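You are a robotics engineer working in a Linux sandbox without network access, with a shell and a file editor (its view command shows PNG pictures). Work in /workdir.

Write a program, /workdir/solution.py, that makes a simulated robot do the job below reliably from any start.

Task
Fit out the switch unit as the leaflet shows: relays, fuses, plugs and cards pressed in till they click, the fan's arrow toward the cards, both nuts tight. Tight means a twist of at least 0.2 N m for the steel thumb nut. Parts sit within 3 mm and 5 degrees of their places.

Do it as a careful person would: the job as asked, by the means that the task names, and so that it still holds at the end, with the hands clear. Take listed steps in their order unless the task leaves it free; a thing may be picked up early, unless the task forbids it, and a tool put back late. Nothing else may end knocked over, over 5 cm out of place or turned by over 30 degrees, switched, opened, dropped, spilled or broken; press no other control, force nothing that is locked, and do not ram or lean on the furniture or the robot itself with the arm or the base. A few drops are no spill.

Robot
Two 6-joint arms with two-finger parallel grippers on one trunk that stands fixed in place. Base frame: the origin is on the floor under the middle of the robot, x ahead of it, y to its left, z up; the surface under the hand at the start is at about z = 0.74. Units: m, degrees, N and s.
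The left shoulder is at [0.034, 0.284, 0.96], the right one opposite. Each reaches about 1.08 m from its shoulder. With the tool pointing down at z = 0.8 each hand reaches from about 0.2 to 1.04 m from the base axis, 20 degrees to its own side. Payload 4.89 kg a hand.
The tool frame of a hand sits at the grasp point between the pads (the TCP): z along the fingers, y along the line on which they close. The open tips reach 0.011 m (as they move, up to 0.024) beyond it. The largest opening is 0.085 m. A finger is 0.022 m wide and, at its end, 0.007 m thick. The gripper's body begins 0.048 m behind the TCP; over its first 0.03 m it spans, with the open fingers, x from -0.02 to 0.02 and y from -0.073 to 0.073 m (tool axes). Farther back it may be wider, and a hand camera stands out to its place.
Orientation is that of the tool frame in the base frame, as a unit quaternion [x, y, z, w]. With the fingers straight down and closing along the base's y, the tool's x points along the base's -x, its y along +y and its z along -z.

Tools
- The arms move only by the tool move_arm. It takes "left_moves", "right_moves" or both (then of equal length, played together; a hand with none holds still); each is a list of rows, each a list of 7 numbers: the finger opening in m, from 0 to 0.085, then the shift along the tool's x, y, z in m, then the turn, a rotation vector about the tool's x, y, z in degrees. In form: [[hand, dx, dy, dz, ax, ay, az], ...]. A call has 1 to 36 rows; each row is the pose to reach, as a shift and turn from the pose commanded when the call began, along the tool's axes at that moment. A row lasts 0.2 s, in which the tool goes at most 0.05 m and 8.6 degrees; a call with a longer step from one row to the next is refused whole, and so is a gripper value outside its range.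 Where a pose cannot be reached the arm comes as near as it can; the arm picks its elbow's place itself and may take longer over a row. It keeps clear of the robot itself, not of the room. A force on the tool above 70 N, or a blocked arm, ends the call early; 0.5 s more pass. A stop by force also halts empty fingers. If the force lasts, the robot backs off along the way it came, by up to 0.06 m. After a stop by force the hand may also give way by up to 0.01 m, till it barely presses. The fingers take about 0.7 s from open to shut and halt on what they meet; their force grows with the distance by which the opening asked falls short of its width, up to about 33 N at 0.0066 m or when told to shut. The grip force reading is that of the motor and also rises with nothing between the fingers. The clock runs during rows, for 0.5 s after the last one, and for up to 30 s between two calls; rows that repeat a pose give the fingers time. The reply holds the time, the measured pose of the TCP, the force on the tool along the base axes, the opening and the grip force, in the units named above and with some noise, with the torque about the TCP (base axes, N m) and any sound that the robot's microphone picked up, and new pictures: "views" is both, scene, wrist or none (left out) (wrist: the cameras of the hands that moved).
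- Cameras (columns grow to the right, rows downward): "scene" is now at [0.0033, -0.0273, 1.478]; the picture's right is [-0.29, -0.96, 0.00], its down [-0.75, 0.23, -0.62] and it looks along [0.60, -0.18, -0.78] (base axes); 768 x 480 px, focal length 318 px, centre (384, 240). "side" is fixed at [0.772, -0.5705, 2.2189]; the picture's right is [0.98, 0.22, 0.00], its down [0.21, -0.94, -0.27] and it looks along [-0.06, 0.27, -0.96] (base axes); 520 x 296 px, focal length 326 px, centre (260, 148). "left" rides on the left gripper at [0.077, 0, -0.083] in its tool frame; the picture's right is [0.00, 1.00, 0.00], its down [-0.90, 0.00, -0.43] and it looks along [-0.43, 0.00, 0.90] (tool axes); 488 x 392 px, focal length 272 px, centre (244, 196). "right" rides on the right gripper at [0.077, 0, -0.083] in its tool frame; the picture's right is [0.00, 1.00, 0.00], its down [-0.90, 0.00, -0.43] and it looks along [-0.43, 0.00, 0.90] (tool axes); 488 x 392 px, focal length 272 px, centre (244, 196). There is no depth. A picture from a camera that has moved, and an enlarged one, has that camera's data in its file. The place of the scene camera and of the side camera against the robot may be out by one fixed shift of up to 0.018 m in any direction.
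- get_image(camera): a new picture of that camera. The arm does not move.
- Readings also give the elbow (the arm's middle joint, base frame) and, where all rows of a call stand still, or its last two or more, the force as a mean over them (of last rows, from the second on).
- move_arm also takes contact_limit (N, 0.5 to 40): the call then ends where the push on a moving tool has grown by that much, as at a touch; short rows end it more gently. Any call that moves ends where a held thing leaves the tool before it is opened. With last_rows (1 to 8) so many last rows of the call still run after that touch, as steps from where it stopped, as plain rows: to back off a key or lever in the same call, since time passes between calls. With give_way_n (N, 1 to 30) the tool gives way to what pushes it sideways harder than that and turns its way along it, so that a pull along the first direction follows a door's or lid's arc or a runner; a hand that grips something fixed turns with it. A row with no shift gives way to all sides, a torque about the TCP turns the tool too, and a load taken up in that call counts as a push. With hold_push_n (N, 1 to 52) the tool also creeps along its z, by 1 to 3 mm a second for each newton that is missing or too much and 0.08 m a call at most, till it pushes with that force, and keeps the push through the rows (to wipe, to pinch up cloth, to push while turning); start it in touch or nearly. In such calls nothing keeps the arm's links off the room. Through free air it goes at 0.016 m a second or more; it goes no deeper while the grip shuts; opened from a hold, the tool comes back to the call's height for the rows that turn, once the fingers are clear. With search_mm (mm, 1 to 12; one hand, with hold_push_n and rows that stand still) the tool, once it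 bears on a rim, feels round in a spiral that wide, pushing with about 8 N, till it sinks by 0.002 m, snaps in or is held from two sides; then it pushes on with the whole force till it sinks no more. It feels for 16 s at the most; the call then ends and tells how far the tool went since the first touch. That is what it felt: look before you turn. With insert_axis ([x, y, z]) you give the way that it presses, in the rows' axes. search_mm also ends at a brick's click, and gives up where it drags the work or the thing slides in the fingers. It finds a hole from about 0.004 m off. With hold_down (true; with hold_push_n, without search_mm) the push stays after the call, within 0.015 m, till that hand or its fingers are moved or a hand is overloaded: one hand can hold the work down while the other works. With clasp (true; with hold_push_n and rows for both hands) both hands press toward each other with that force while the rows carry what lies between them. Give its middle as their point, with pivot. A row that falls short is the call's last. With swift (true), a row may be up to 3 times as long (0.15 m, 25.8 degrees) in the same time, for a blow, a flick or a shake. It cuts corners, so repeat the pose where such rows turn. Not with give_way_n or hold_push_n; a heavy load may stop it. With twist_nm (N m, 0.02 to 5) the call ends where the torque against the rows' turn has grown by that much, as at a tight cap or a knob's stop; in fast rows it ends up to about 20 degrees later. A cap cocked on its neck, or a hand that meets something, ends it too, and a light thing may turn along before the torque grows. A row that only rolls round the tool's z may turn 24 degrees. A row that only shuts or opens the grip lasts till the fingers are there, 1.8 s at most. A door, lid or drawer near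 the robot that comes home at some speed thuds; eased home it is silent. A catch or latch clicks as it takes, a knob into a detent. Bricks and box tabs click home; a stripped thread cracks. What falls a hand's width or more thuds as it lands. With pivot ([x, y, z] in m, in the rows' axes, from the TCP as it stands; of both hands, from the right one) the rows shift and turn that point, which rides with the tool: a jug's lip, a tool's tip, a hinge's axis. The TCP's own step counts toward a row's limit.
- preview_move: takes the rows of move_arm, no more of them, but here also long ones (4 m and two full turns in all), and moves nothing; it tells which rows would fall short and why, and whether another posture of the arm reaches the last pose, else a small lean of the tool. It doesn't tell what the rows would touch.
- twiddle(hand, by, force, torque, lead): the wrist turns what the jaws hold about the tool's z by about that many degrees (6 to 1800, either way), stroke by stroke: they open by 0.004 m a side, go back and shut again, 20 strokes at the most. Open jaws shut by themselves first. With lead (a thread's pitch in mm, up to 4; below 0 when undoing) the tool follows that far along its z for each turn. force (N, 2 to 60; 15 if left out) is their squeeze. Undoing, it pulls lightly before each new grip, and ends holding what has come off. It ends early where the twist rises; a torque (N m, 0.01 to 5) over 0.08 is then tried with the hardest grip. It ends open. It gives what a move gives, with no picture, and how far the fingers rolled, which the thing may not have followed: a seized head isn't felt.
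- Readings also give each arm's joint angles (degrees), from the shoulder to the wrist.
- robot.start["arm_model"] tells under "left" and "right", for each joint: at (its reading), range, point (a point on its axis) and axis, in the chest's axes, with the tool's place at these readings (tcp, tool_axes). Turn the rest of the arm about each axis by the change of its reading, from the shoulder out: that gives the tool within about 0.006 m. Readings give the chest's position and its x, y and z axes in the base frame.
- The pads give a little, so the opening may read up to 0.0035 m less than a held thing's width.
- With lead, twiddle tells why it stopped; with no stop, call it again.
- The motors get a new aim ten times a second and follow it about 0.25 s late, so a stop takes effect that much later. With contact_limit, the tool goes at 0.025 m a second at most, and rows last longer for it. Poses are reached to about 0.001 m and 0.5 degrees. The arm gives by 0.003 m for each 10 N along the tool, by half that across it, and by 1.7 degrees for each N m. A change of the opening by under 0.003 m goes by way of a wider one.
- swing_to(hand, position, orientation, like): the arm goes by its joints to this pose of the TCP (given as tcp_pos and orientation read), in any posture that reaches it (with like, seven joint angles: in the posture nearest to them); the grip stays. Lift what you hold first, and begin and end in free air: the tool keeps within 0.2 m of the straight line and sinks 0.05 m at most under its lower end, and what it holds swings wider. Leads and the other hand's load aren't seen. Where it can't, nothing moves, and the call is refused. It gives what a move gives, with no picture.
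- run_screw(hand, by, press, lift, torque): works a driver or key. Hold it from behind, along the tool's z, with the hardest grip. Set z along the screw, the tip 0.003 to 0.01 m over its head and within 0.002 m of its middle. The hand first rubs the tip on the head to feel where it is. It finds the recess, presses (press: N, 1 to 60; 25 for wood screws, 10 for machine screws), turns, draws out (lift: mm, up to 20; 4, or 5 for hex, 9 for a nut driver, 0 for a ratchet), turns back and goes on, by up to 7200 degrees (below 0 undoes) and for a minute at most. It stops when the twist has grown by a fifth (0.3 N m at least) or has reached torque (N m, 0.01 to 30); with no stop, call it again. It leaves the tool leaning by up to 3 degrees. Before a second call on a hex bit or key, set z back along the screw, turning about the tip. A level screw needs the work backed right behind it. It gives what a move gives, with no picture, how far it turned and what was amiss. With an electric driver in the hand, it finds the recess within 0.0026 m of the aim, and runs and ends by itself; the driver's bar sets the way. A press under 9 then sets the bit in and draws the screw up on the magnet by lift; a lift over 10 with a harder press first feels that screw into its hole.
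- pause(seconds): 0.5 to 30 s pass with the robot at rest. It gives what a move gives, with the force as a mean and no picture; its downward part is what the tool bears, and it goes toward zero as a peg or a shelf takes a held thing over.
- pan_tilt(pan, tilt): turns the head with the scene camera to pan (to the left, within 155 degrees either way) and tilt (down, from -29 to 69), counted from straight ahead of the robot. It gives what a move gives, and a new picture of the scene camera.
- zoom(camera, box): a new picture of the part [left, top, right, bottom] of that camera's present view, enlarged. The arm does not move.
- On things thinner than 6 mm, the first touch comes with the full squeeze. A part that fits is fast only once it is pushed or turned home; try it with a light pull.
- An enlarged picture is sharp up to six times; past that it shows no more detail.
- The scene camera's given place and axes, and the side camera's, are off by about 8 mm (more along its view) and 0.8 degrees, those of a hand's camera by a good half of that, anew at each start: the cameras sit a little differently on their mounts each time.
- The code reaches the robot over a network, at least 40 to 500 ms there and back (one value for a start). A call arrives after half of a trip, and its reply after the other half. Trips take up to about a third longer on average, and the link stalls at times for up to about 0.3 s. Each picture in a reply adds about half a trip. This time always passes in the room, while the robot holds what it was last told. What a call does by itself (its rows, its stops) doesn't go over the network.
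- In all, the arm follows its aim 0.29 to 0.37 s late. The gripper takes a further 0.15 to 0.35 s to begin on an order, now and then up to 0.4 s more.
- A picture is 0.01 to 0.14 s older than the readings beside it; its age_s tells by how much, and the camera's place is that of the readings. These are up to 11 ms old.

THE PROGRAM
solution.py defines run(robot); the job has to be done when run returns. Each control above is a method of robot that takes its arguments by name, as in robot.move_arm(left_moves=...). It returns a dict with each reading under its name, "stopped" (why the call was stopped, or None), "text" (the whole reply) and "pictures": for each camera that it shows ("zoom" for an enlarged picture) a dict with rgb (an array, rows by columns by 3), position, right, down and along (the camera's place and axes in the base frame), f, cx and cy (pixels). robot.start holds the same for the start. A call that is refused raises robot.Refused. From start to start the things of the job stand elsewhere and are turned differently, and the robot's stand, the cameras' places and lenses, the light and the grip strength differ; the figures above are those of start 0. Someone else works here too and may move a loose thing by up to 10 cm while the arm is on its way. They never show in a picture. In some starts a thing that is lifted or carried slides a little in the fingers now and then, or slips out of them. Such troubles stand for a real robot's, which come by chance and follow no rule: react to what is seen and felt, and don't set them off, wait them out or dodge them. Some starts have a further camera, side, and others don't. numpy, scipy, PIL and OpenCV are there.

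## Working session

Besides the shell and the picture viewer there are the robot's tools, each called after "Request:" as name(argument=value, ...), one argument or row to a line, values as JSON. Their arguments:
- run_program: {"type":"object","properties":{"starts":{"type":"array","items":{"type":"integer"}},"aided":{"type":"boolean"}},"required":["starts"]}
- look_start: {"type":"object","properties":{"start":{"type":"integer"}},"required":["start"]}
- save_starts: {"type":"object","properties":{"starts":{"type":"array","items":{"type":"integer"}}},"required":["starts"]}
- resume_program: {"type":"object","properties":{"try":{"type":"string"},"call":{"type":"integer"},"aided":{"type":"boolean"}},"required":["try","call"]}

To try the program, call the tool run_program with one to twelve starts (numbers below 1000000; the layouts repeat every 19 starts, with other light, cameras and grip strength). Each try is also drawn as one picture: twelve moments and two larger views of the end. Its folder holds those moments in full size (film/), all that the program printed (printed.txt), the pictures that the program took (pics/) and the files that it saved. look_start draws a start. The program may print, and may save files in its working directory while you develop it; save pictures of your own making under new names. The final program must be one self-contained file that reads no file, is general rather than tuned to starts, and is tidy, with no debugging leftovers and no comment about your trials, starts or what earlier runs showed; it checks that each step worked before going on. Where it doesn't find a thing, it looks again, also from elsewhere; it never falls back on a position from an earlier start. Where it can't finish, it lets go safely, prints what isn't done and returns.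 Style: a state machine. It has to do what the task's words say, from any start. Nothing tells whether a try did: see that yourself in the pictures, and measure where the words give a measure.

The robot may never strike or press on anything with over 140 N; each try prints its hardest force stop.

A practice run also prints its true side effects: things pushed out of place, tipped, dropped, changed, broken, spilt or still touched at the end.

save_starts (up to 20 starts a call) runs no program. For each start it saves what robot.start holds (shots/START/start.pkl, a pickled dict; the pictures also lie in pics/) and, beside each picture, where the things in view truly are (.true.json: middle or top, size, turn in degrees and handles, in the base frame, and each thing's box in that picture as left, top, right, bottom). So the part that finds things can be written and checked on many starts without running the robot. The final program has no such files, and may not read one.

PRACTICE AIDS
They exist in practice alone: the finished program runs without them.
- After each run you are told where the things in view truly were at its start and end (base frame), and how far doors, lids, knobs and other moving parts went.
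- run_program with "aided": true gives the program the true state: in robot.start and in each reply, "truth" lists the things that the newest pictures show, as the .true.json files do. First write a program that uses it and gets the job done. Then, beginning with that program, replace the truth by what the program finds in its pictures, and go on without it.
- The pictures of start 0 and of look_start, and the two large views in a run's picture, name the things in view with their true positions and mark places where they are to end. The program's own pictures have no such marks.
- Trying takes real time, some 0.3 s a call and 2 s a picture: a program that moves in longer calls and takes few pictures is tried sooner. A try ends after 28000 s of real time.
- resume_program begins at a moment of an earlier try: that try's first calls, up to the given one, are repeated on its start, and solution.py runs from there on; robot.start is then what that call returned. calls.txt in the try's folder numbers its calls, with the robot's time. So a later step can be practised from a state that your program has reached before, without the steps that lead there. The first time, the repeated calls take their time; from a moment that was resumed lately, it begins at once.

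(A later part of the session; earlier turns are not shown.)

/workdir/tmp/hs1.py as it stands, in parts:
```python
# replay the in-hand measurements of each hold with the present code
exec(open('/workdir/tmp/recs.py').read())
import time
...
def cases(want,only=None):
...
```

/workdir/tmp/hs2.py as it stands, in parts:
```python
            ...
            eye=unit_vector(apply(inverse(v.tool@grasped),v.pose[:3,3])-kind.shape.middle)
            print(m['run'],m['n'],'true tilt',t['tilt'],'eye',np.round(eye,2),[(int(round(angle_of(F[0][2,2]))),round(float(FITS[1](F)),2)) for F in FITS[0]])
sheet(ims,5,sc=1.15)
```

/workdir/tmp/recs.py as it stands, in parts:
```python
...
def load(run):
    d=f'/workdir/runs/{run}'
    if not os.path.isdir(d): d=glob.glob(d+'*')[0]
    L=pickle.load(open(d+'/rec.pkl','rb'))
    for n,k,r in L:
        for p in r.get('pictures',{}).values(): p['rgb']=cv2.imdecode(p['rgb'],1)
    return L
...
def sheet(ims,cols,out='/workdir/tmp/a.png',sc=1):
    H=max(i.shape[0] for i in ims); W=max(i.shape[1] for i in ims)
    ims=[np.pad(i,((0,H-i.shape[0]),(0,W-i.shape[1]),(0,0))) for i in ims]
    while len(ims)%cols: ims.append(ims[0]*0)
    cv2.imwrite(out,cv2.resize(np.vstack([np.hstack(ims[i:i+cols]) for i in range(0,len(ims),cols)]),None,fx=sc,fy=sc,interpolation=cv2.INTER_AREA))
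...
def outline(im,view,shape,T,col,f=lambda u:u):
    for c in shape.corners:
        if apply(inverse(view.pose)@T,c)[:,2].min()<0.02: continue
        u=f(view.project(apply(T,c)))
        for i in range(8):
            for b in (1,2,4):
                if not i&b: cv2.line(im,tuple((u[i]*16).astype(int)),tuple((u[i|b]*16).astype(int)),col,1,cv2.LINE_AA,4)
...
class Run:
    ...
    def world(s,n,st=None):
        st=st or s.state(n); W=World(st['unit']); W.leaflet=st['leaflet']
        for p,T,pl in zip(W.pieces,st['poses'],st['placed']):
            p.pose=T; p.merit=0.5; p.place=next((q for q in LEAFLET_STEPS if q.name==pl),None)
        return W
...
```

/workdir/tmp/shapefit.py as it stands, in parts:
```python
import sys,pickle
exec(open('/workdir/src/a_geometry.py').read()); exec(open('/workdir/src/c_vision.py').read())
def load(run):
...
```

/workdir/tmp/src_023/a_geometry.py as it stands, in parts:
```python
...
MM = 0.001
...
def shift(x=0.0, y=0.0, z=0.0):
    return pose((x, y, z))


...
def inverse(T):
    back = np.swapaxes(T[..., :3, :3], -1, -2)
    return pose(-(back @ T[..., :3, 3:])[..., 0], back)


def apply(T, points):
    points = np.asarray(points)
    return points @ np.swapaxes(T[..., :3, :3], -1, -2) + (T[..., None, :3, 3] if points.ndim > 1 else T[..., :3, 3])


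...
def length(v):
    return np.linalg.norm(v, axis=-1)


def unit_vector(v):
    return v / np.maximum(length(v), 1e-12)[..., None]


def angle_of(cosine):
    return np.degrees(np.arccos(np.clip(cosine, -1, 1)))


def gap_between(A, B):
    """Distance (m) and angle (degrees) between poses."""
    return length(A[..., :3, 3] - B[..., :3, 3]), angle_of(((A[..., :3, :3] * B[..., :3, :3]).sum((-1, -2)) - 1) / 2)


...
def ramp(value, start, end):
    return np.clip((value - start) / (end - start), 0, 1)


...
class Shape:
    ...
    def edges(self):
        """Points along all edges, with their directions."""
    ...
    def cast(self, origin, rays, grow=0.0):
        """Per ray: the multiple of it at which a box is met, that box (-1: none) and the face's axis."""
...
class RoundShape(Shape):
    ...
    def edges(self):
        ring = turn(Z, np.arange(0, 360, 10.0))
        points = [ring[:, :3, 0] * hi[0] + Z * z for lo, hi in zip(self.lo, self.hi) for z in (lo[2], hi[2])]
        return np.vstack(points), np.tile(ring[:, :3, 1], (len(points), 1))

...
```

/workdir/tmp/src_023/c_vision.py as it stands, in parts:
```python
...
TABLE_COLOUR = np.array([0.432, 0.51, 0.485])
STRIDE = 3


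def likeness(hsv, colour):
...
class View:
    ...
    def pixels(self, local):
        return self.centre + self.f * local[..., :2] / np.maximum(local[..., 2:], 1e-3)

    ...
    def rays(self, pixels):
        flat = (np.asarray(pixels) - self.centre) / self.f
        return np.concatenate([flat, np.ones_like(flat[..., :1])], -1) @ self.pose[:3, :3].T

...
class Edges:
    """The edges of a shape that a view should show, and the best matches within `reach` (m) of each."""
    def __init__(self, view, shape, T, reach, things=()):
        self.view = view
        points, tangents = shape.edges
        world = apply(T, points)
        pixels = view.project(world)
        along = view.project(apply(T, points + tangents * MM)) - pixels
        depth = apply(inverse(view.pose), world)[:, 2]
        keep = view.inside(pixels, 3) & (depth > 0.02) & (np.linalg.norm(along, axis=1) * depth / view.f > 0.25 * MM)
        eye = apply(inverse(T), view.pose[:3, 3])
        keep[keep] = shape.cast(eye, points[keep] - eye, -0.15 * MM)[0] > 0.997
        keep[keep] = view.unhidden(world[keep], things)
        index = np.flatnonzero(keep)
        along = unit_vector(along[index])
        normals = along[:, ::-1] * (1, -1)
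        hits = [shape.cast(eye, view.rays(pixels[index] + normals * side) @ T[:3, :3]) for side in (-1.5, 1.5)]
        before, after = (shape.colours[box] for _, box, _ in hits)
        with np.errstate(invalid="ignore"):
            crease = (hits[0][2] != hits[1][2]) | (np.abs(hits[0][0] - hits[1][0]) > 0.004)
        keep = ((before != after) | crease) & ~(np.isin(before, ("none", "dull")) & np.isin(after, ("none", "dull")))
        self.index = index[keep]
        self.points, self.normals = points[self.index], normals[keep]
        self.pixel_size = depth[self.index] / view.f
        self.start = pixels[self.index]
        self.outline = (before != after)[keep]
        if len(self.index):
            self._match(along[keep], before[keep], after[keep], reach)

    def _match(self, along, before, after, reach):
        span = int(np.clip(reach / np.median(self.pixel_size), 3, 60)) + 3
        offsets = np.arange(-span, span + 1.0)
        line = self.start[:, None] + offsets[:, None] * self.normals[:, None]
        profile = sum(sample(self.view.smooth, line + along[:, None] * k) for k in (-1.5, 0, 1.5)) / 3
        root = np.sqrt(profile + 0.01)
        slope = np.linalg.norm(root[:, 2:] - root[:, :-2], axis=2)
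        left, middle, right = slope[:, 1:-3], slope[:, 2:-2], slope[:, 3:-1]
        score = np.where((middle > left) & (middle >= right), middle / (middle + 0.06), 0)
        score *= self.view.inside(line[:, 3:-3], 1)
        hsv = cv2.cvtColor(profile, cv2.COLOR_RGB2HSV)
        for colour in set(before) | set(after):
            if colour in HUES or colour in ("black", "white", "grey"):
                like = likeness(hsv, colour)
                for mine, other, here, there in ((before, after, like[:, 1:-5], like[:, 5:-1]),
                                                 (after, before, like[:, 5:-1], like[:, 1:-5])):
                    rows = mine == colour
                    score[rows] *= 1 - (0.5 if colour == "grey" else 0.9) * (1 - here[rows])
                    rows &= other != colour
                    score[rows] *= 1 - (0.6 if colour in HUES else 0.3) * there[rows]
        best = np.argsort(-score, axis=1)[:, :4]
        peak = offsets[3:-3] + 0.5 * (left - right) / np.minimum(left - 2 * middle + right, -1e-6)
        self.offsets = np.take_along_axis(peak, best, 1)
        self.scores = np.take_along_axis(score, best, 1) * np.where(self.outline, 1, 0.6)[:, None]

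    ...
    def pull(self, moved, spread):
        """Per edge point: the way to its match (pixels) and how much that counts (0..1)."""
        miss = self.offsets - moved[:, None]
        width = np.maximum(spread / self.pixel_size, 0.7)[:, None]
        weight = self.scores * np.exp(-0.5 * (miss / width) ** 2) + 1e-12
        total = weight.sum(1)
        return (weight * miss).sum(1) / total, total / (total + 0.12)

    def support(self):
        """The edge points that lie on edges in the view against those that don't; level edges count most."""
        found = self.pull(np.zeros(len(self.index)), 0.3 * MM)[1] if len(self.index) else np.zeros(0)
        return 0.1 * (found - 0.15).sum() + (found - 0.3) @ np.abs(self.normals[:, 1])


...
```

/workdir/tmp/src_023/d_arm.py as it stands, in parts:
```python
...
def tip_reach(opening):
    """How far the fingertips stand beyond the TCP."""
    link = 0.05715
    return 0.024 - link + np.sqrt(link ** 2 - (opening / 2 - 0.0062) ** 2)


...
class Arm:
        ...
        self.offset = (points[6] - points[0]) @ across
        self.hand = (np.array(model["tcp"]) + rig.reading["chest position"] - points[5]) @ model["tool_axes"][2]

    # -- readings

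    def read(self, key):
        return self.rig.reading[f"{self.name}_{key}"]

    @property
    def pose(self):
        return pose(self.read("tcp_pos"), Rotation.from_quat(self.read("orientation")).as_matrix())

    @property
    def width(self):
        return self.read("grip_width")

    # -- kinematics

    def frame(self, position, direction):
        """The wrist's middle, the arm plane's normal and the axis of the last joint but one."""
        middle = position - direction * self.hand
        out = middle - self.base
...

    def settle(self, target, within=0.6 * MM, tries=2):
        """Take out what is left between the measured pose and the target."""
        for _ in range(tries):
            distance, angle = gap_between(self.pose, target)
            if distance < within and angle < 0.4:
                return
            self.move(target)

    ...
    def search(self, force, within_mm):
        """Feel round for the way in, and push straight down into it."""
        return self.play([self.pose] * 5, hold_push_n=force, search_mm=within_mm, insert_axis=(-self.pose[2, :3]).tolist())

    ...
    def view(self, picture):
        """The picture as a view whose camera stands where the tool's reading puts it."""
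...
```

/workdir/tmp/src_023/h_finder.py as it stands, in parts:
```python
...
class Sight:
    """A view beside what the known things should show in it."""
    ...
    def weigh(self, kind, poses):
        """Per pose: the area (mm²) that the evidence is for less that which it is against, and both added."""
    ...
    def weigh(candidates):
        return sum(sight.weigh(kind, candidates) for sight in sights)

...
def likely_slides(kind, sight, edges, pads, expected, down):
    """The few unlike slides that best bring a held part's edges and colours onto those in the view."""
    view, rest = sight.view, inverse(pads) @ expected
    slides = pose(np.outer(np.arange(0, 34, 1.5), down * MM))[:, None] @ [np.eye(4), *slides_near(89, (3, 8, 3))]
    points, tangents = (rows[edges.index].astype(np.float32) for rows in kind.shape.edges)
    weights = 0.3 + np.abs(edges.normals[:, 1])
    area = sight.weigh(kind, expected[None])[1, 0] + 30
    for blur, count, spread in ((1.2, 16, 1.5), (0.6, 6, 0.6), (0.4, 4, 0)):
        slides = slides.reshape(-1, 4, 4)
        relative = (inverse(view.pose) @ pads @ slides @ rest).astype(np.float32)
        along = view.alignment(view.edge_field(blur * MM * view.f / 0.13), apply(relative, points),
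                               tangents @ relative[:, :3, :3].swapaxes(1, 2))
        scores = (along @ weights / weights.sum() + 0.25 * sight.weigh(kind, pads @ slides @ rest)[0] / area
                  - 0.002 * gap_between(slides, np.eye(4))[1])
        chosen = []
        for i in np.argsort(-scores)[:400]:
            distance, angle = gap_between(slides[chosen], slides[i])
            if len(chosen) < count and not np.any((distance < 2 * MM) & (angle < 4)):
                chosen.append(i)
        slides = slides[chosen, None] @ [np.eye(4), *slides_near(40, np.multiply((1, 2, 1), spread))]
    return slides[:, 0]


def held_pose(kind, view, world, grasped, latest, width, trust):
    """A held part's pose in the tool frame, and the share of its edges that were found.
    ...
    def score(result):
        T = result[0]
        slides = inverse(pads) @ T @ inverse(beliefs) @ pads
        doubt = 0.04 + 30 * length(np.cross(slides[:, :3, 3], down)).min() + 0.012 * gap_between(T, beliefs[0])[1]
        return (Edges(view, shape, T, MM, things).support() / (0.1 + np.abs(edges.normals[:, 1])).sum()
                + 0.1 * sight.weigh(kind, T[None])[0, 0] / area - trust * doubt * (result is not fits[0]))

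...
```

View /workdir/tmp/a.png

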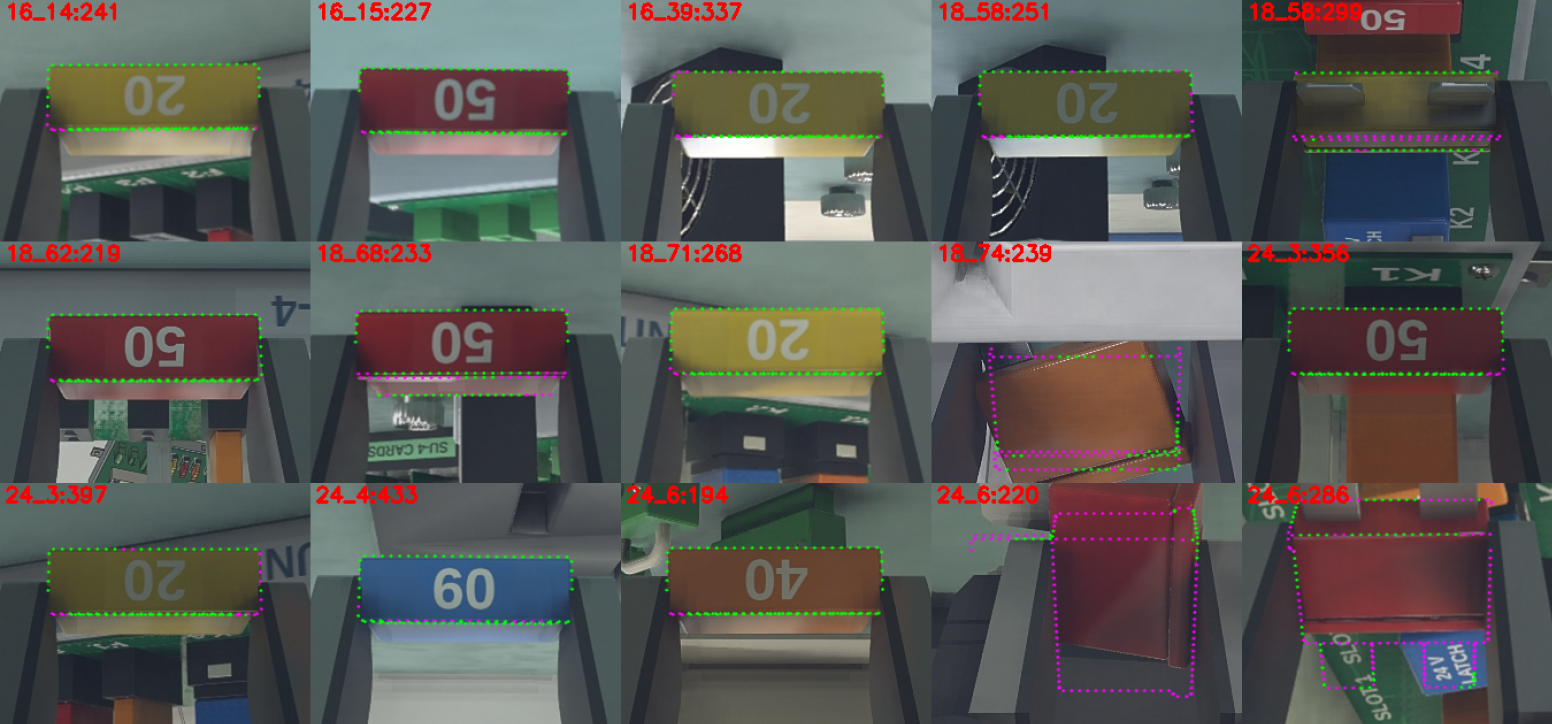

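```bash
cd /workdir && export OMP_NUM_THREADS=1 OPENBLAS_NUM_THREADS=1; python3 - <<'E'
import re
p='src/c_vision.py'; s=open(p).read()
s=s.replace('''        hits = [shape.cast(eye, view.rays(pixels[index] + normals * side) @ T[:3, :3]) for side in (-1.5, 1.5)]
        before, after = (shape.colours[box] for _, box, _ in hits)
''','''        rays = [view.rays(pixels[index] + normals * side) @ T[:3, :3] for side in (-1.5, 1.5)]
        hits = [shape.cast(eye, side) for side in rays]
        before, after = (shape.colours[box] for _, box, _ in hits)
        facing = np.array([np.abs(unit_vector(side)[np.arange(len(index)), hit[2]]) for side, hit in zip(rays, hits)])
''')
s=s.replace('''            self._match(along[keep], before[keep], after[keep], reach)

    def _match(self, along, before, after, reach):
''','''            self._match(along[keep], before[keep], after[keep], ramp(facing[:, keep], GLARE0, GLARE1), reach)

    def _match(self, along, before, after, matt, reach):
        """Score the steps in brightness across each edge by the colours beside it; a face seen edge-on may only glare."""
''')
s=s.replace('''                for mine, other, here, there in ((before, after, like[:, 1:-5], like[:, 5:-1]),
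                                                 (after, before, like[:, 5:-1], like[:, 1:-5])):
                    rows = mine == colour
                    score[rows] *= 1 - (0.5 if colour == "grey" else 0.9) * (1 - here[rows])
''','''                for mine, other, sure, here, there in ((before, after, matt[0], like[:, 1:-5], like[:, 5:-1]),
                                                       (after, before, matt[1], like[:, 5:-1], like[:, 1:-5])):
                    rows = mine == colour
                    score[rows] *= 1 - (0.5 if colour == "grey" else 0.9) * sure[rows, None] * (1 - here[rows])
''')
s=s.replace('''        found = self.pull(np.zeros(len(self.index)), 0.3 * MM)[1] if len(self.index) else np.zeros(0)
        return 0.1 * (found - 0.15).sum() + (found - 0.3) @ np.abs(self.normals[:, 1])
''','''        if not len(self.index):
            return 0.0
        found = self.pull(np.zeros(len(self.index)), 0.3 * MM)[1]
        apart = (self.start[:, None] - self.start) * self.pixel_size[:, None, None]
        twins = ((length(apart) < 0.6 * self.spacing) & (np.abs((apart * self.normals[:, None]).sum(-1)) < TWIN * MM)
                 & (np.abs(self.normals @ self.normals.T) > 0.9))
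        return ((0.1 * (found - 0.15) + (found - 0.3) * np.abs(self.normals[:, 1])) / twins.sum(1)).sum()
''')
s=s.replace("        self.view = view\n        points, tangents = shape.edges","        self.view, self.spacing = view, shape.spacing\n        points, tangents = shape.edges")
s=s.replace("STRIDE = 3\n","STRIDE = 3\nGLARE0, GLARE1, TWIN = 0.1, 0.45, 0.6\n")
open(p,'w').write(s)
E
grep -n "def ramp" -A4 src/a_geometry.py; sed -n 205,222p src/a_geometry.py; python3 tmp/hs1.py fuse 9
```

```text
95:def ramp(value, start, end):
96-    return np.clip((value - start) / (end - start), 0, 1)
97-
98-
99-def around(middle, half):
    def patches(self):
        for box, (lo, hi) in enumerate(zip(self.lo, self.hi)):
            r, tall, arc = hi[0], hi[2] - lo[2], 2 * np.pi / 18
            for out in turn(Z, np.arange(0, 360, 20.0))[:, :3, 0]:
                for share in (1 / 6, 1 / 2, 5 / 6):
                    yield (*out * r + Z * (lo[2] + share * tall), *out * r * arc * tall / 3, box)
                    for end, sign in ((lo, -1), (hi, 1)):
                        yield (*out * r * share + Z * end[2], *Z * sign * r * share * arc * r / 3, box)

    def crossings(self, origin, rays, grow):
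        enter, leave = super().crossings(origin, rays, grow)
        square = (rays[:, :2] ** 2).sum(1)[:, None] + 1e-12
        nearest = -(rays[:, :2] @ origin[:2])[:, None] / square
        rest = nearest ** 2 - (origin[:2] @ origin[:2] - (self.hi[:, 0] + grow) ** 2) / square
        half = np.where(rest > 0, np.sqrt(np.abs(rest)), -1.0)
        enter[:2], leave[:2] = nearest - half, nearest + half
        return enter, leave

('fuse21', 0) 2 tilt [0 0 0 1 0 0 0 0 1] pos [0 1 0 0 0 0 0 1] q<.15 0
     24_6:220(14,7)
('fuse29', 0) 267 tilt [ 70 144  45   2   1   0   0   0   5] pos [ 61 182  13   1   3   1   1   0   5] q<.15 0
     16_39:208(2,4) 18_58:299(53,13) 18_58:301(178,13) 18_62:221(3,4) 18_62:300(2,4) 18_68:235(4,5) 18_74:239(16,3) 24_4:435(3,6) 24_6:286(12,12) 24_6:513(0,12) 24_6:515(176,11)
('fuse29', 1) 18 tilt [0 2 3 1 1 1 1 1 8] pos [0 1 0 2 6 3 0 0 6] q<.15 0
     16_14:253(6,3) 16_14:263(10,4) 16_39:347(8,3) 18_58:266(3,9) 18_58:311(169,13) 18_58:319(171,14) 18_62:234(4,4) 18_62:244(2,4) 18_68:248(2,4) 24_6:381(5,4) 24_6:391(7,5) 24_6:431(1,4) 24_6:439(9,5) 24_6:478(1,5) 24_6:488(21,8) 24_6:525(174,38) 24_6:535(179,17)
('fuse33', 0) 18 tilt [ 3 12  3] pos [ 6 12] q<.15 0
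     
130.799902677536
```

```bash
cd /workdir && export OMP_NUM_THREADS=1 OPENBLAS_NUM_THREADS=1; sed -i 's/\[(int(round(angle_of(F\[0\]\[2,2\]))),/np.round((apply(T,kind.shape.middle)-t["centre"])*1000) if t else 0,[(int(round(angle_of(F[0][2,2]))),round(1000*float(apply(F[0],kind.shape.middle)[2]-t["centre"][2])),/' tmp/hs2.py; python3 tmp/hs2.py 16_39:208 18_62:221 18_62:300 18_68:235 24_4:435 16_14:253 16_14:263 16_39:347 18_58:266 18_62:234 24_6:381 24_6:391 24_6:431 24_6:439 24_6:478
```

```text
016_start14 253 true tilt 20 eye [0.22 0.02 0.98] [ 0.  2. -2.] [(10, -2, 0.26), (14, -2, 0.26), (1, -6, 0.19), (0, -8, 0.19), (0, -10, 0.19), (2, -1, 0.26)]
016_start14 263 true tilt 20 eye [0.22 0.02 0.98] [ 0.  3. -3.] [(10, -3, 0.31), (14, -3, 0.26), (1, -7, 0.19), (1, -5, 0.18), (0, -10, 0.19), (2, -11, 0.18)]
016_start39 208 true tilt 89 eye [ 0.82  0.03 -0.56] [-4.  1.  1.] [(87, 1, 0.01), (87, 1, -0.07), (88, -1, -0.05), (89, 1, -0.02), (90, 1, -0.04), (86, 0, -0.06)]
016_start39 347 true tilt 4 eye [ 0.18 -0.03  0.98] [-0. -2. -1.] [(6, -1, 0.45), (12, -1, 0.46), (1, -1, 0.29), (6, -3, 0.42), (7, -5, 0.41), (1, -5, 0.27)]
018_start58 266 true tilt 7 eye [ 0.17 -0.    0.98] [ 1.  0. -5.] [(8, -1, 0.44), (10, -5, 0.48), (0, -7, 0.26), (0, -11, 0.19), (0, -15, 0.08), (0, -18, 0.1)]
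018_start62 221 true tilt 7 eye [ 0.16 -0.01  0.99] [-0.  1. -3.] [(8, 0, 0.44), (9, 0, 0.36), (0, -1, 0.2), (0, -3, 0.21), (0, -7, 0.18), (10, -3, 0.45)]
018_start62 234 true tilt 7 eye [ 0.16 -0.01  0.99] [-0.  1. -7.] [(9, 1, 0.44), (10, -2, 0.49), (10, -2, 0.49), (0, -3, 0.28), (11, -4, 0.48), (11, -7, 0.5)]
018_start62 300 true tilt 89 eye [ 0.63  0.01 -0.78] [1. 3. 2.] [(86, -1, 0.07), (86, -1, -0.01), (89, -2, 0.14), (90, 0, 0.22), (87, -3, 0.08), (91, 2, 0.27)]
018_start68 235 true tilt 7 eye [0.17 0.02 0.99] [-0. -0. -5.] [(9, -1, 0.47), (10, -1, 0.45), (12, -10, 0.41), (11, -8, 0.45), (10, -5, 0.49), (13, -12, 0.36)]
024_start4 435 true tilt 7 eye [0.18 0.   0.98] [ 1.  1. -8.] [(8, -1, 0.45), (8, -1, 0.38), (10, -8, 0.46), (11, -10, 0.4), (11, -12, 0.41), (10, -6, 0.44)]
024_start6 381 true tilt 11 eye [0.16 0.06 0.99] [-0.  2. -4.] [(6, -4, 0.31), (8, -4, 0.3), (1, -10, 0.28), (0, -7, 0.28), (0, -5, 0.28), (0, -3, 0.28)]
024_start6 391 true tilt 10 eye [0.16 0.06 0.99] [ 0.  2. -4.] [(3, -4, 0.34), (3, -4, 0.33), (1, -6, 0.27), (1, -2, 0.28), (1, -4, 0.28), (1, -9, 0.27)]
024_start6 431 true tilt 12 eye [0.16 0.06 0.98] [-0.  0. -4.] [(4, -3, 0.33), (11, -4, 0.36), (1, -8, 0.28), (2, -11, 0.29), (1, -6, 0.28), (0, -3, 0.28)]
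024_start6 439 true tilt 14 eye [0.16 0.06 0.98] [-0.  3. -4.] [(5, -4, 0.34), (9, -5, 0.34), (2, -5, 0.25), (2, -4, 0.25), (1, -8, 0.25), (0, -10, 0.24)]
024_start6 478 true tilt 10 eye [0.16 0.06 0.98] [ 1.  1. -5.] [(6, -5, 0.3), (11, -5, 0.33), (1, -2, 0.26), (1, -9, 0.26), (1, -13, 0.25), (0, -6, 0.26)]
```

View /workdir/tmp/a.png

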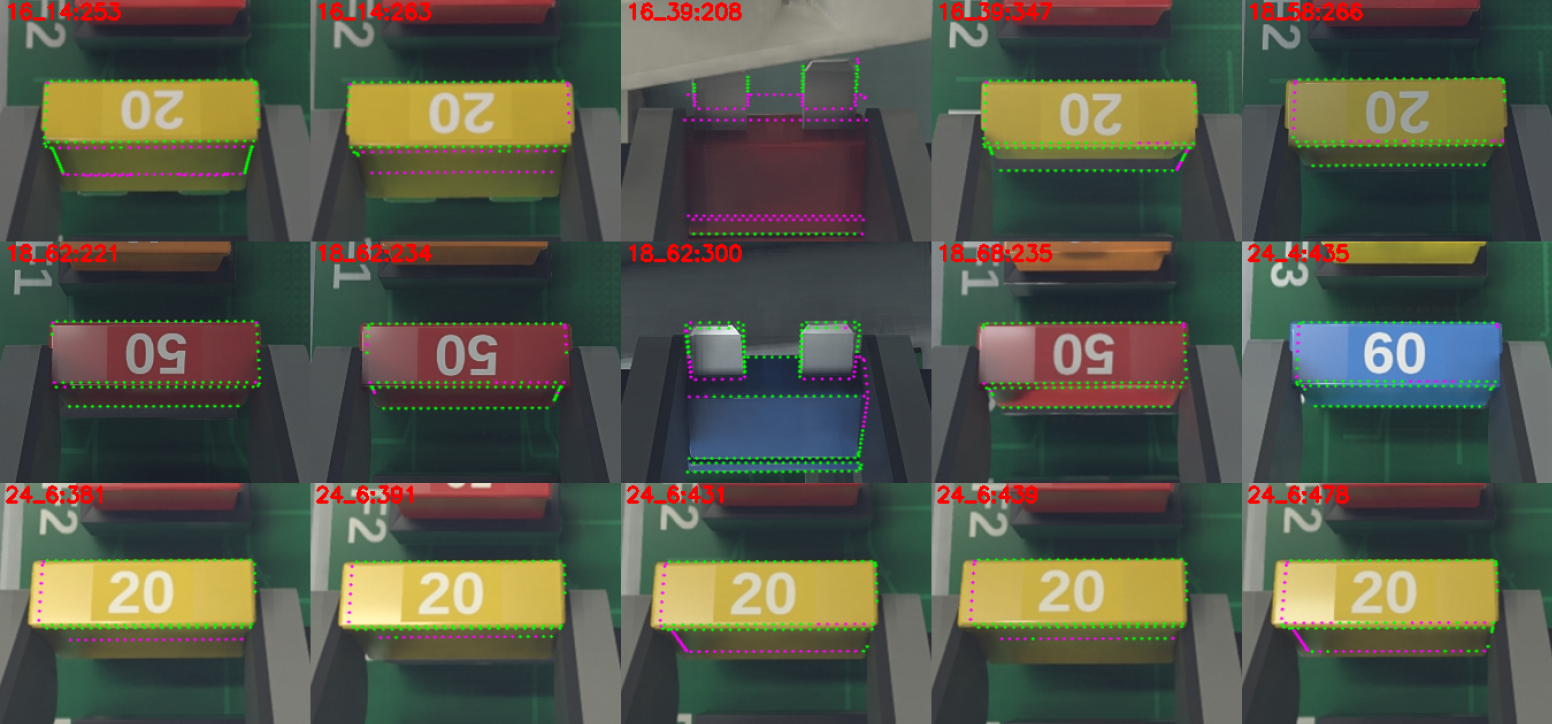

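```bash
cd /workdir && export OMP_NUM_THREADS=1 OPENBLAS_NUM_THREADS=1; cat > tmp/hs3.py <<'E'
# cache the candidate fits of all in-hand measurements
exec(open('/workdir/tmp/hs1.py').read().split("if __name__")[0])
def log(tag,*a):
    global FITS
    if tag=='held': FITS=a[3]
out=[]
for hold in cases(['']):
    grasped=latest=None
    for m,v,W,kind in hold:
        if grasped is None: grasped=latest=m['st']['held']
        trust=0.35 if m['touched'] else 1.0; before=latest; FITS=[]; width=m['st']['width']
        latest,q=held_pose(kind,v,W,grasped,latest,width,trust)
        t=m['truth']
        if t is None or not FITS: continue
        shape,things,sight=kind.shape,W.things(),Sight(v,W)
        pads,beliefs=v.tool@shift(z=tip_reach(width)-0.008),v.tool@np.array([grasped,before]); down=unit_vector(-pads[2,:3]*(1,0,1))
        e0=Edges(v,shape,beliefs[1],MM,things); area=sight.weigh(kind,beliefs[1:])[1,0]+30; rows=[]
        for T,q in FITS:
            E=Edges(v,shape,T,MM,things); n=len(E.index)
            found=E.pull(np.zeros(n),0.3*MM)[1] if n else np.zeros(0)
            apart=(E.start[:,None]-E.start)*E.pixel_size[:,None,None]
            tw=((length(apart)<0.6*E.spacing)&(np.abs((apart*E.normals[:,None]).sum(-1))<TWIN*MM)&(np.abs(E.normals@E.normals.T)>0.9)).sum(1)
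            sl=inverse(pads)@T@inverse(beliefs)@pads
            a=abs(angle_of(T[2,2])-t['tilt'])
            if kind.name in('filter','fan','bar'): a=min(a%90,90-a%90)
            rows.append(dict(found=found,ny=np.abs(E.normals[:,1]),tw=tw,outline=E.outline,w=sight.weigh(kind,T[None])[0,0]/area,cross=length(np.cross(sl[:,:3,3],down)).min(),
                along=np.abs(sl[:,:3,3]@down).min(),ang=gap_between(T,beliefs[0])[1],e=(apply(T,shape.middle)-t['centre'])*1000,a=a,q=q))
        out.append(dict(run=m['run'],n=m['n'],kind=kind.name.split()[-1]+f"{width*1000:.0f}",trust=trust,ny=np.abs(e0.normals[:,1]),rows=rows))
pickle.dump(out,open('/workdir/tmp/hfits.pkl','wb'))
E
time python3 tmp/hs3.py
```

```text
real	7m53.009s
user	7m44.838s
sys	0m5.055s
```

```bash
cd /workdir && export OMP_NUM_THREADS=1 OPENBLAS_NUM_THREADS=1; cat > tmp/hs4.py <<'E'
import pickle,numpy as np,itertools,collections
D=pickle.load(open('tmp/hfits.pkl','rb'))
def loss(r): return min(max(np.linalg.norm(r['e'])-1.3,0)/3+max(r['a']-2,0)/3,2)
def ev(base=0.1,b0=0.15,l0=0.3,w=0.1,d0=0.04,cr=30,an=0.012,al=0,inner=1,show=False):
    tot=0;bad=[]
    for c in D:
        norm=(base+c['ny']).sum()
        sc=[(((base*(r['found']-b0)+(r['found']-l0)*r['ny'])/r['tw'])*np.where(r['outline'],1,inner)).sum()/norm+w*r['w']-c['trust']*(d0+cr*r['cross']+an*r['ang']+al*r['along'])*(i>0) for i,r in enumerate(c['rows'])]
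        r=c['rows'][int(np.argmax(sc))]; l=loss(r)-min(map(loss,c['rows'])); tot+=l
        if l>0.5: bad.append(f"{c['run'][1:3]}_{c['run'][9:]}:{c['n']} {c['kind']} {np.round(r['e']).astype(int)} {r['a']:.0f}")
    if show: print('\n'.join(bad))
    return round(tot,1),len(bad)
if __name__=='__main__':
    print(len(D),ev(show=True))
    for k,vs in dict(base=(0.2,0.4,0.7,1),b0=(0.3,0.5),l0=(0.1,0.2,0.4),w=(0,0.2,0.4),d0=(0.02,0.06,0.08),cr=(15,60),an=(0.006,0.02),al=(2,5),inner=(0.5,)).items():
        print(k,[(v,ev(**{k:v})) for v in vs])
    print('unreachable',[f"{c['run'][1:3]}_{c['run'][9:]}:{c['n']} {c['kind']}" for c in D if min(map(loss,c['rows']))>0.7])
E
python3 tmp/hs4.py
```

```text
15_12:105 card12 [0 0 5] 1
16_14:581 bar18 [ 0  1 -3] 2
16_15:145 relay28 [0 2 3] 5
16_32:413 plug30 [ 2 -3 -8] 6
16_39:208 fuse29 [-4  1  1] 2
16_39:347 fuse29 [ 0 -2 -1] 8
16_5:619 plug30 [-1  1  3] 2
16_50:468 plug46 [ 0 -2  1] 3
18_58:266 fuse29 [ 1  0 -5] 3
18_62:234 fuse29 [ 0  0 -3] 4
18_62:244 fuse29 [ 0  0 -3] 2
18_62:300 fuse29 [1 5 3] 3
18_62:398 plug30 [0 1 3] 3
18_68:235 fuse29 [ 0  0 -5] 4
24_4:435 fuse29 [ 0  0 -5] 3
24_6:381 fuse29 [ 0  2 -4] 5
938 (np.float64(28.3), 16)
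base [(0.2, (np.float64(27.0), 16)), (0.4, (np.float64(25.0), 15)), (0.7, (np.float64(26.7), 17)), (1, (np.float64(27.9), 18))]
b0 [(0.3, (np.float64(28.0), 16)), (0.5, (np.float64(27.4), 16))]
l0 [(0.1, (np.float64(42.5), 24)), (0.2, (np.float64(30.1), 18)), (0.4, (np.float64(22.2), 13))]
w [(0, (np.float64(28.1), 18)), (0.2, (np.float64(30.4), 18)), (0.4, (np.float64(42.7), 25))]
d0 [(0.02, (np.float64(27.6), 17)), (0.06, (np.float64(23.9), 14)), (0.08, (np.float64(23.7), 14))]
cr [(15, (np.float64(35.6), 22)), (60, (np.float64(27.2), 17))]
an [(0.006, (np.float64(30.2), 19)), (0.02, (np.float64(23.0), 13))]
al [(2, (np.float64(25.1), 15)), (5, (np.float64(22.2), 13))]
inner [(0.5, (np.float64(23.3), 15))]
unreachable ['16_14:253 fuse29', '16_14:263 fuse29', '16_37:792 filter60', '18_58:299 fuse29', '18_58:301 fuse29', '18_58:311 fuse29', '18_58:319 fuse29', '18_68:248 fuse29', '18_74:239 fuse29', '24_6:220 fuse21', '24_6:286 fuse29', '24_6:381 fuse29', '24_6:391 fuse29', '24_6:431 fuse29', '24_6:439 fuse29', '24_6:478 fuse29', '24_6:488 fuse29', '24_6:513 fuse29', '24_6:515 fuse29', '24_6:525 fuse29', '24_6:535 fuse29']
```

```bash
cd /workdir && export OMP_NUM_THREADS=1 OPENBLAS_NUM_THREADS=1; python3 - <<'E'
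exec(open('tmp/hs4.py').read().split("if __name__")[0])
res=[]
for base,l0,d0,an,al,inner in itertools.product((0.1,0.4),(0.3,0.4),(0.04,0.06),(0.012,0.02),(0,3,6),(1,0.5)):
    res.append((ev(base=base,b0=0.3,l0=l0,d0=d0,an=an,al=al,inner=inner),base,l0,d0,an,al,inner))
for r in sorted(res)[:12]: print(r)
print(ev(base=0.4,b0=0.3,l0=0.4,d0=0.04,an=0.012,al=3,inner=0.5,show=True))
E
```

```text
((np.float64(18.9), 11), 0.1, 0.4, 0.06, 0.02, 3, 0.5)
((np.float64(19.4), 11), 0.1, 0.4, 0.04, 0.02, 6, 0.5)
((np.float64(19.4), 11), 0.1, 0.4, 0.06, 0.02, 0, 0.5)
((np.float64(19.6), 12), 0.1, 0.4, 0.06, 0.012, 6, 0.5)
((np.float64(19.7), 12), 0.1, 0.3, 0.06, 0.02, 3, 0.5)
((np.float64(19.8), 12), 0.1, 0.4, 0.04, 0.02, 3, 0.5)
((np.float64(19.8), 12), 0.4, 0.4, 0.04, 0.02, 3, 0.5)
((np.float64(19.9), 11), 0.1, 0.3, 0.04, 0.02, 6, 1)
((np.float64(20.0), 12), 0.4, 0.4, 0.04, 0.02, 0, 0.5)
((np.float64(20.1), 12), 0.1, 0.4, 0.04, 0.02, 0, 0.5)
((np.float64(20.1), 12), 0.4, 0.3, 0.06, 0.02, 0, 0.5)
((np.float64(20.1), 12), 0.4, 0.4, 0.06, 0.02, 0, 0.5)
15_12:105 card12 [0 0 5] 1
16_14:581 bar18 [ 0  1 -3] 2
16_15:145 relay28 [0 2 3] 5
16_39:208 fuse29 [-4  1  1] 2
16_5:619 plug30 [-1  1  3] 2
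16_50:468 plug46 [ 0 -2  1] 3
18_58:194 fuse29 [-4  1  0] 1
18_62:234 fuse29 [ 0  0 -3] 4
18_62:244 fuse29 [ 0  0 -3] 2
18_62:300 fuse29 [1 5 3] 3
18_62:398 plug30 [0 1 3] 3
24_6:381 fuse29 [ 0  3 -1] 11
24_6:431 fuse29 [ 0  3 -4] 12
24_6:478 fuse29 [ 1  3 -2] 9
(np.float64(21.4), 14)
```

```bash
cd /workdir && export OMP_NUM_THREADS=1 OPENBLAS_NUM_THREADS=1; python3 - <<'E'
exec(open('tmp/hs4.py').read().split("if __name__")[0])
print(ev(base=0.2,b0=0.35,l0=0.35,d0=0.05,an=0.016,al=2,inner=0.5))
p='src/c_vision.py'; s=open(p).read()
s=s.replace("GLARE0, GLARE1, TWIN = 0.1, 0.45, 0.6\n","").replace("GLARE0, GLARE1","0.1, 0.45").replace("TWIN * MM","0.6 * MM")
s=s.replace('''        """The edge points that lie on edges in the view against those that don't; level edges count most."""''','''        """The edge points that lie on edges in the view against those that don't; coinciding ones count once."""''')
s=s.replace('''        return ((0.1 * (found - 0.15) + (found - 0.3) * np.abs(self.normals[:, 1])) / twins.sum(1)).sum()
''','''        return (found - 0.35) @ (self.weights * np.where(self.outline, 1, 0.5) / twins.sum(1))
''')
s=s.replace('''    def support(self):''','''    @property
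    def weights(self):
        """Level edges tell most about a slide between the pads."""
        return 0.2 + np.abs(self.normals[:, 1])

    def support(self):''')
open(p,'w').write(s)
p='src/h_finder.py'; s=open(p).read()
s=s.replace('''        doubt = 0.04 + 30 * length(np.cross(slides[:, :3, 3], down)).min() + 0.012 * gap_between(T, beliefs[0])[1]
        return (Edges(view, shape, T, MM, things).support() / (0.1 + np.abs(edges.normals[:, 1])).sum()
''','''        doubt = (0.05 + (2 * length(slides[:, :3, 3]) + 30 * length(np.cross(slides[:, :3, 3], down))).min()
                 + 0.016 * gap_between(T, beliefs[0])[1])
        return (Edges(view, shape, T, MM, things).support() / edges.weights.sum()
''')
s=s.replace("    weights = 0.3 + np.abs(edges.normals[:, 1])\n","").replace("along @ weights / weights.sum()","np.average(along, 1, edges.weights)")
open(p,'w').write(s)
E
cat > tmp/insp.py <<'E'
# list inspections with their errors against the truth
import re,glob,collections,sys
import numpy as np
for d in sorted(glob.glob('runs/01[68]_*')+glob.glob('runs/024_*')):
    for l in open(d+'/log.txt'):
        m=re.match(r'\[(\d+)\]   seen (.*?) p(\S+) q(\S+) off (\d+) at \[(.*?)\] (E\?|E\[(.*?)\] tilt (\d+)/(\d+) yaw (\S+)/(\S+))',l)
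        if not m or 'rack' in l or 'tray' in l: continue
        e=np.linalg.norm(np.array(m.group(8).split(),float)) if m.group(8) else -1
        dt=abs(int(m.group(9))-int(m.group(10))) if m.group(8) else 0
        if any(k in l for k in('fan','filter','bar')): dt=min(dt%90,90-dt%90)
        if e>3 or dt>6 or (e<0 and 'card' not in l and 'plug' not in l): print(d[5:],l.strip()[:150])
E
python3 tmp/insp.py
```

```text
(np.float64(21.0), 13)
016_start37 [724]   seen filter p0.57 q0.15 off 45 at [424.6 -3.9 40.0] E?
016_start37 [752]   seen filter p0.83 q0.32 off 0 at [439.6 -2.1  4.0] E?
016_start37 [769]   seen filter p0.86 q0.47 off 10 at [436.8 -4.2 22.2] E?
016_start37 [784]   seen filter p0.74 q0.39 off 17 at [441.8  6.8 22.7] E[ -1.0  7.1 -10.8] tilt 107/0 yaw -92/-94
016_start49 [217]   seen red fuse p0.72 q0.36 off 0 at [-193.9  19.1  4.2] E[ 0.8 -1.3 -3.6] tilt 88/88 yaw 116/-149
016_start49 [234]   seen red fuse p0.72 q0.32 off 0 at [-196.0  18.3  4.2] E[ 0.2 0.9 -3.6] tilt 88/88 yaw 114/-149
016_start9 [472]   seen filter p0.74 q0.35 off 24 at [398.8 46.8 37.4] E[-7.7 10.5 3.3] tilt 92/0 yaw -86/-90
016_start9 [487]   seen filter p0.74 q0.27 off 20 at [398.6 60.0 31.5] E[ 5.4 10.6 -2.7] tilt 71/0 yaw -70/-90
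016_start9 [499]   seen filter p0.84 q0.62 off 7 at [397.5 42.4 19.4] E?
016_start9 [512]   seen filter p0.82 q0.34 off 8 at [397.3 38.7 24.3] E?
016_start9 [527]   seen filter p0.74 q0.38 off 20 at [399.7 40.0 25.4] E[-14.6  9.5 -8.7] tilt 81/0 yaw 112/-90
018_start58 [291]   seen yellow fuse p0.68 q0.36 off 20 at [ 40.2 -59.4 52.2] E[-1.7 -9.9 -1.1] tilt 71/1 yaw 60/-90
024_start3 [722]   seen filter p0.71 q0.46 off 14 at [210.0 132.7 14.2] E[ 14.7 -4.1 -11.1] tilt 83/143 yaw -61/148
024_start3 [735]   seen filter p0.77 q0.49 off 0 at [216.4 128.2  4.0] E?
024_start3 [748]   seen filter p0.36 q0.46 off 55 at [209.0 122.4 31.6] E[ 4.5 -3.1 6.2] tilt 145/143 yaw 148/148
024_start3 [855]   seen filter p0.88 q0.62 off 9 at [170.5 134.2 11.1] E[ 8.2 0.4 -3.3] tilt 90/112 yaw -179/-178
024_start3 [866]   seen filter p0.82 q0.52 off 0 at [170.5 133.6  4.0] E[ 7.6  0.4 -10.4] tilt 90/112 yaw -170/-178
024_start3 [877]   seen filter p0.85 q0.50 off 0 at [169.7 133.2  4.0] E[ 7.2  1.2 -10.4] tilt 90/112 yaw 126/-178
024_start3 [888]   seen filter p0.88 q0.67 off 21 at [170.8 133.0 17.0] E[7.1 0.2 2.7] tilt 90/112 yaw -177/-178
024_start3 [899]   seen filter p0.86 q0.73 off 21 at [170.7 133.2 16.3] E[7.2 0.2 1.9] tilt 111/112 yaw -177/-178
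024_start3 [910]   seen filter p0.89 q0.75 off 22 at [170.8 133.1 16.6] E[7.1 0.1 2.2] tilt 90/112 yaw -177/-178
024_start3 [921]   seen filter p0.88 q0.74 off 22 at [170.7 133.1 16.8] E[7.1 0.2 2.5] tilt 68/112 yaw 3/-178
024_start4 [616]   seen red card p0.72 q0.44 off 14 at [309.7 80.8 79.7] E[ 0.8 -0.7 -5.0] tilt 14/18 yaw -91/-90
024_start4 [764]   seen filter p0.12 q0.22 off 34 at [293.5 69.1 54.7] E?
024_start4 [796]   seen filter p0.03 q0.20 off 22 at [271.6 69.7 33.2] E?
024_start4 [858]   seen filter p0.47 q0.16 off 27 at [333.0 70.9 46.3] E[ 1.1 -11.5 -10.4] tilt 70/0 yaw -169/-44
024_start4 [946]   seen filter p0.54 q0.25 off 22 at [325.3 61.1 35.9] E?
024_start4 [997]   seen filter p0.12 q0.17 off 19 at [269.6 91.4 36.2] E?
024_start4 [1057]   seen filter p0.35 q0.17 off 44 at [340.0 75.7 47.3] E?
024_start4 [1151]   seen filter p0.34 q0.18 off 31 at [325.9 82.2 39.2] E?
024_start4 [1174]   seen filter p0.47 q0.14 off 25 at [334.7 68.7 43.9] E[ -1.2 -13.2 -12.8] tilt 113/0 yaw -31/-44
024_start4 [1204]   seen filter p0.28 q0.16 off 39 at [339.5 72.1 43.7] E?
024_start4 [1264]   seen filter p0.30 q0.28 off 41 at [335.9 88.8 32.6] E?
024_start4 [1356]   seen filter p0.50 q0.31 off 50 at [330.6 70.6 45.1] E[ 0.7 -9.2 -11.6] tilt 59/0 yaw -165/-44
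024_start4 [1379]   seen filter p0.43 q0.34 off 22 at [337.3 91.1 24.1] E[ 2.3 3.1 -6.6] tilt 104/90 yaw 172/-48
024_start6 [258]   seen red fuse p0.66 q0.36 off 44 at [ 11.7 -73.0 51.5] E[ 0.9 1.5 -3.8] tilt 54/90 yaw 58/-78
024_start6 [277]   seen red fuse p0.75 q0.42 off 12 at [ 20.8 -58.2 50.1] E[ 3.2 11.7 2.3] tilt 99/90 yaw -86/-94
024_start6 [505]   seen yellow fuse p0.44 q0.35 off 0 at [ 51.5 -238.0  4.2] E[-13.0 -0.5  0.3] tilt 88/88 yaw -180/0
024_start6 [800]   seen red card p0.23 q0.18 off 39 at [208.3 69.0 19.8] E[ -5.5 -11.3 -10.5] tilt 116/146 yaw 54/74
```

```bash
cd /workdir && cat > tmp/d2.py <<'E'
import re,glob,collections,os
import numpy as np
S=collections.Counter(); slid=collections.Counter(); picks=collections.Counter(); M=collections.defaultdict(list)
for d in sorted(glob.glob('runs/01[1-8]_*')):
    f=d+'/log.txt' if os.path.exists(d+'/log.txt') else d+'/printed.txt'
    kind=None; out=[]
    for l in open(f):
        m=re.search(r'plan (.*?) [\d.]+ (left|right) lean',l)
        if m: kind=m.group(1).split()[-1]
        if ' gripped ' in l: picks[kind]+=1
        if 'left the tool' in l or 'slipped' in l: out.append(kind)
        m=re.search(r'measure SLID.*?\[(.*?)\]',l)
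        if m and np.linalg.norm(np.array(m.group(1).split(),float))>3.5: slid[kind]+=1
        m=re.match(r'\[(\d+)\]   seen (.*?) p(\S+) q(\S+) off (\d+)',l)
        if m and d[5:8]>='016': M[m.group(2).split()[-1]].append(float(m.group(3))*float(m.group(4)))
    for k in set(out): S[k]+=1
print('runs with loss',S); print('slid',slid); print('picks',picks)
for k,v in M.items(): print(k,len(v),np.round(np.percentile(v,[2,5,10,25,50]),2))
E
python3 tmp/d2.py; export OMP_NUM_THREADS=1 OPENBLAS_NUM_THREADS=1; python3 - <<'E'
exec(open('tmp/recs.py').read())
ims=[]
for run,ns in (('024_start6',(503,505,256,258,275,277)),('018_start58',(289,291)),('016_start49',(215,217)),('024_start4',(614,616))):
    R=Run(run)
    for n in ns:
        v=R.view(n); im=v.rgb[:,:,::-1].copy(); st=[e[2] for e in R.logs if e[1]=='state' and e[2]['n']>=n][0]; W=R.world(0,st); p=W.pieces[st['piece']]
        if p.pose is not None: outline(im,v,p.kind.shape,p.pose,(255,0,255))
        cv2.putText(im,str(n),(4,16),0,0.6,(0,0,255),2); ims.append(im)
sheet(ims,4,sc=0.75)
E
```

```text
runs with loss Counter({'plug': 5, 'fuse': 4, 'nut': 3, 'relay': 2})
slid Counter({'card': 12, 'fuse': 8, 'relay': 3, 'filter': 3, 'plug': 3, 'fan': 1, 'nut': 1})
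picks Counter({'fuse': 216, 'card': 130, 'relay': 126, 'plug': 117, 'nut': 72, 'filter': 40, 'fan': 30, 'bar': 30})
relay 107 [0.33 0.38 0.4  0.44 0.5 ]
fuse 225 [0.26 0.35 0.38 0.45 0.5 ]
plug 102 [0.22 0.25 0.27 0.31 0.36]
card 82 [0.31 0.36 0.4  0.46 0.52]
filter 39 [0.08 0.19 0.26 0.29 0.33]
fan 20 [0.25 0.3  0.35 0.39 0.41]
bar 21 [0.64 0.64 0.67 0.67 0.72]
nut 54 [0.13 0.17 0.2  0.23 0.3 ]
rack 16 [0.4  0.4  0.42 0.48 0.64]
```

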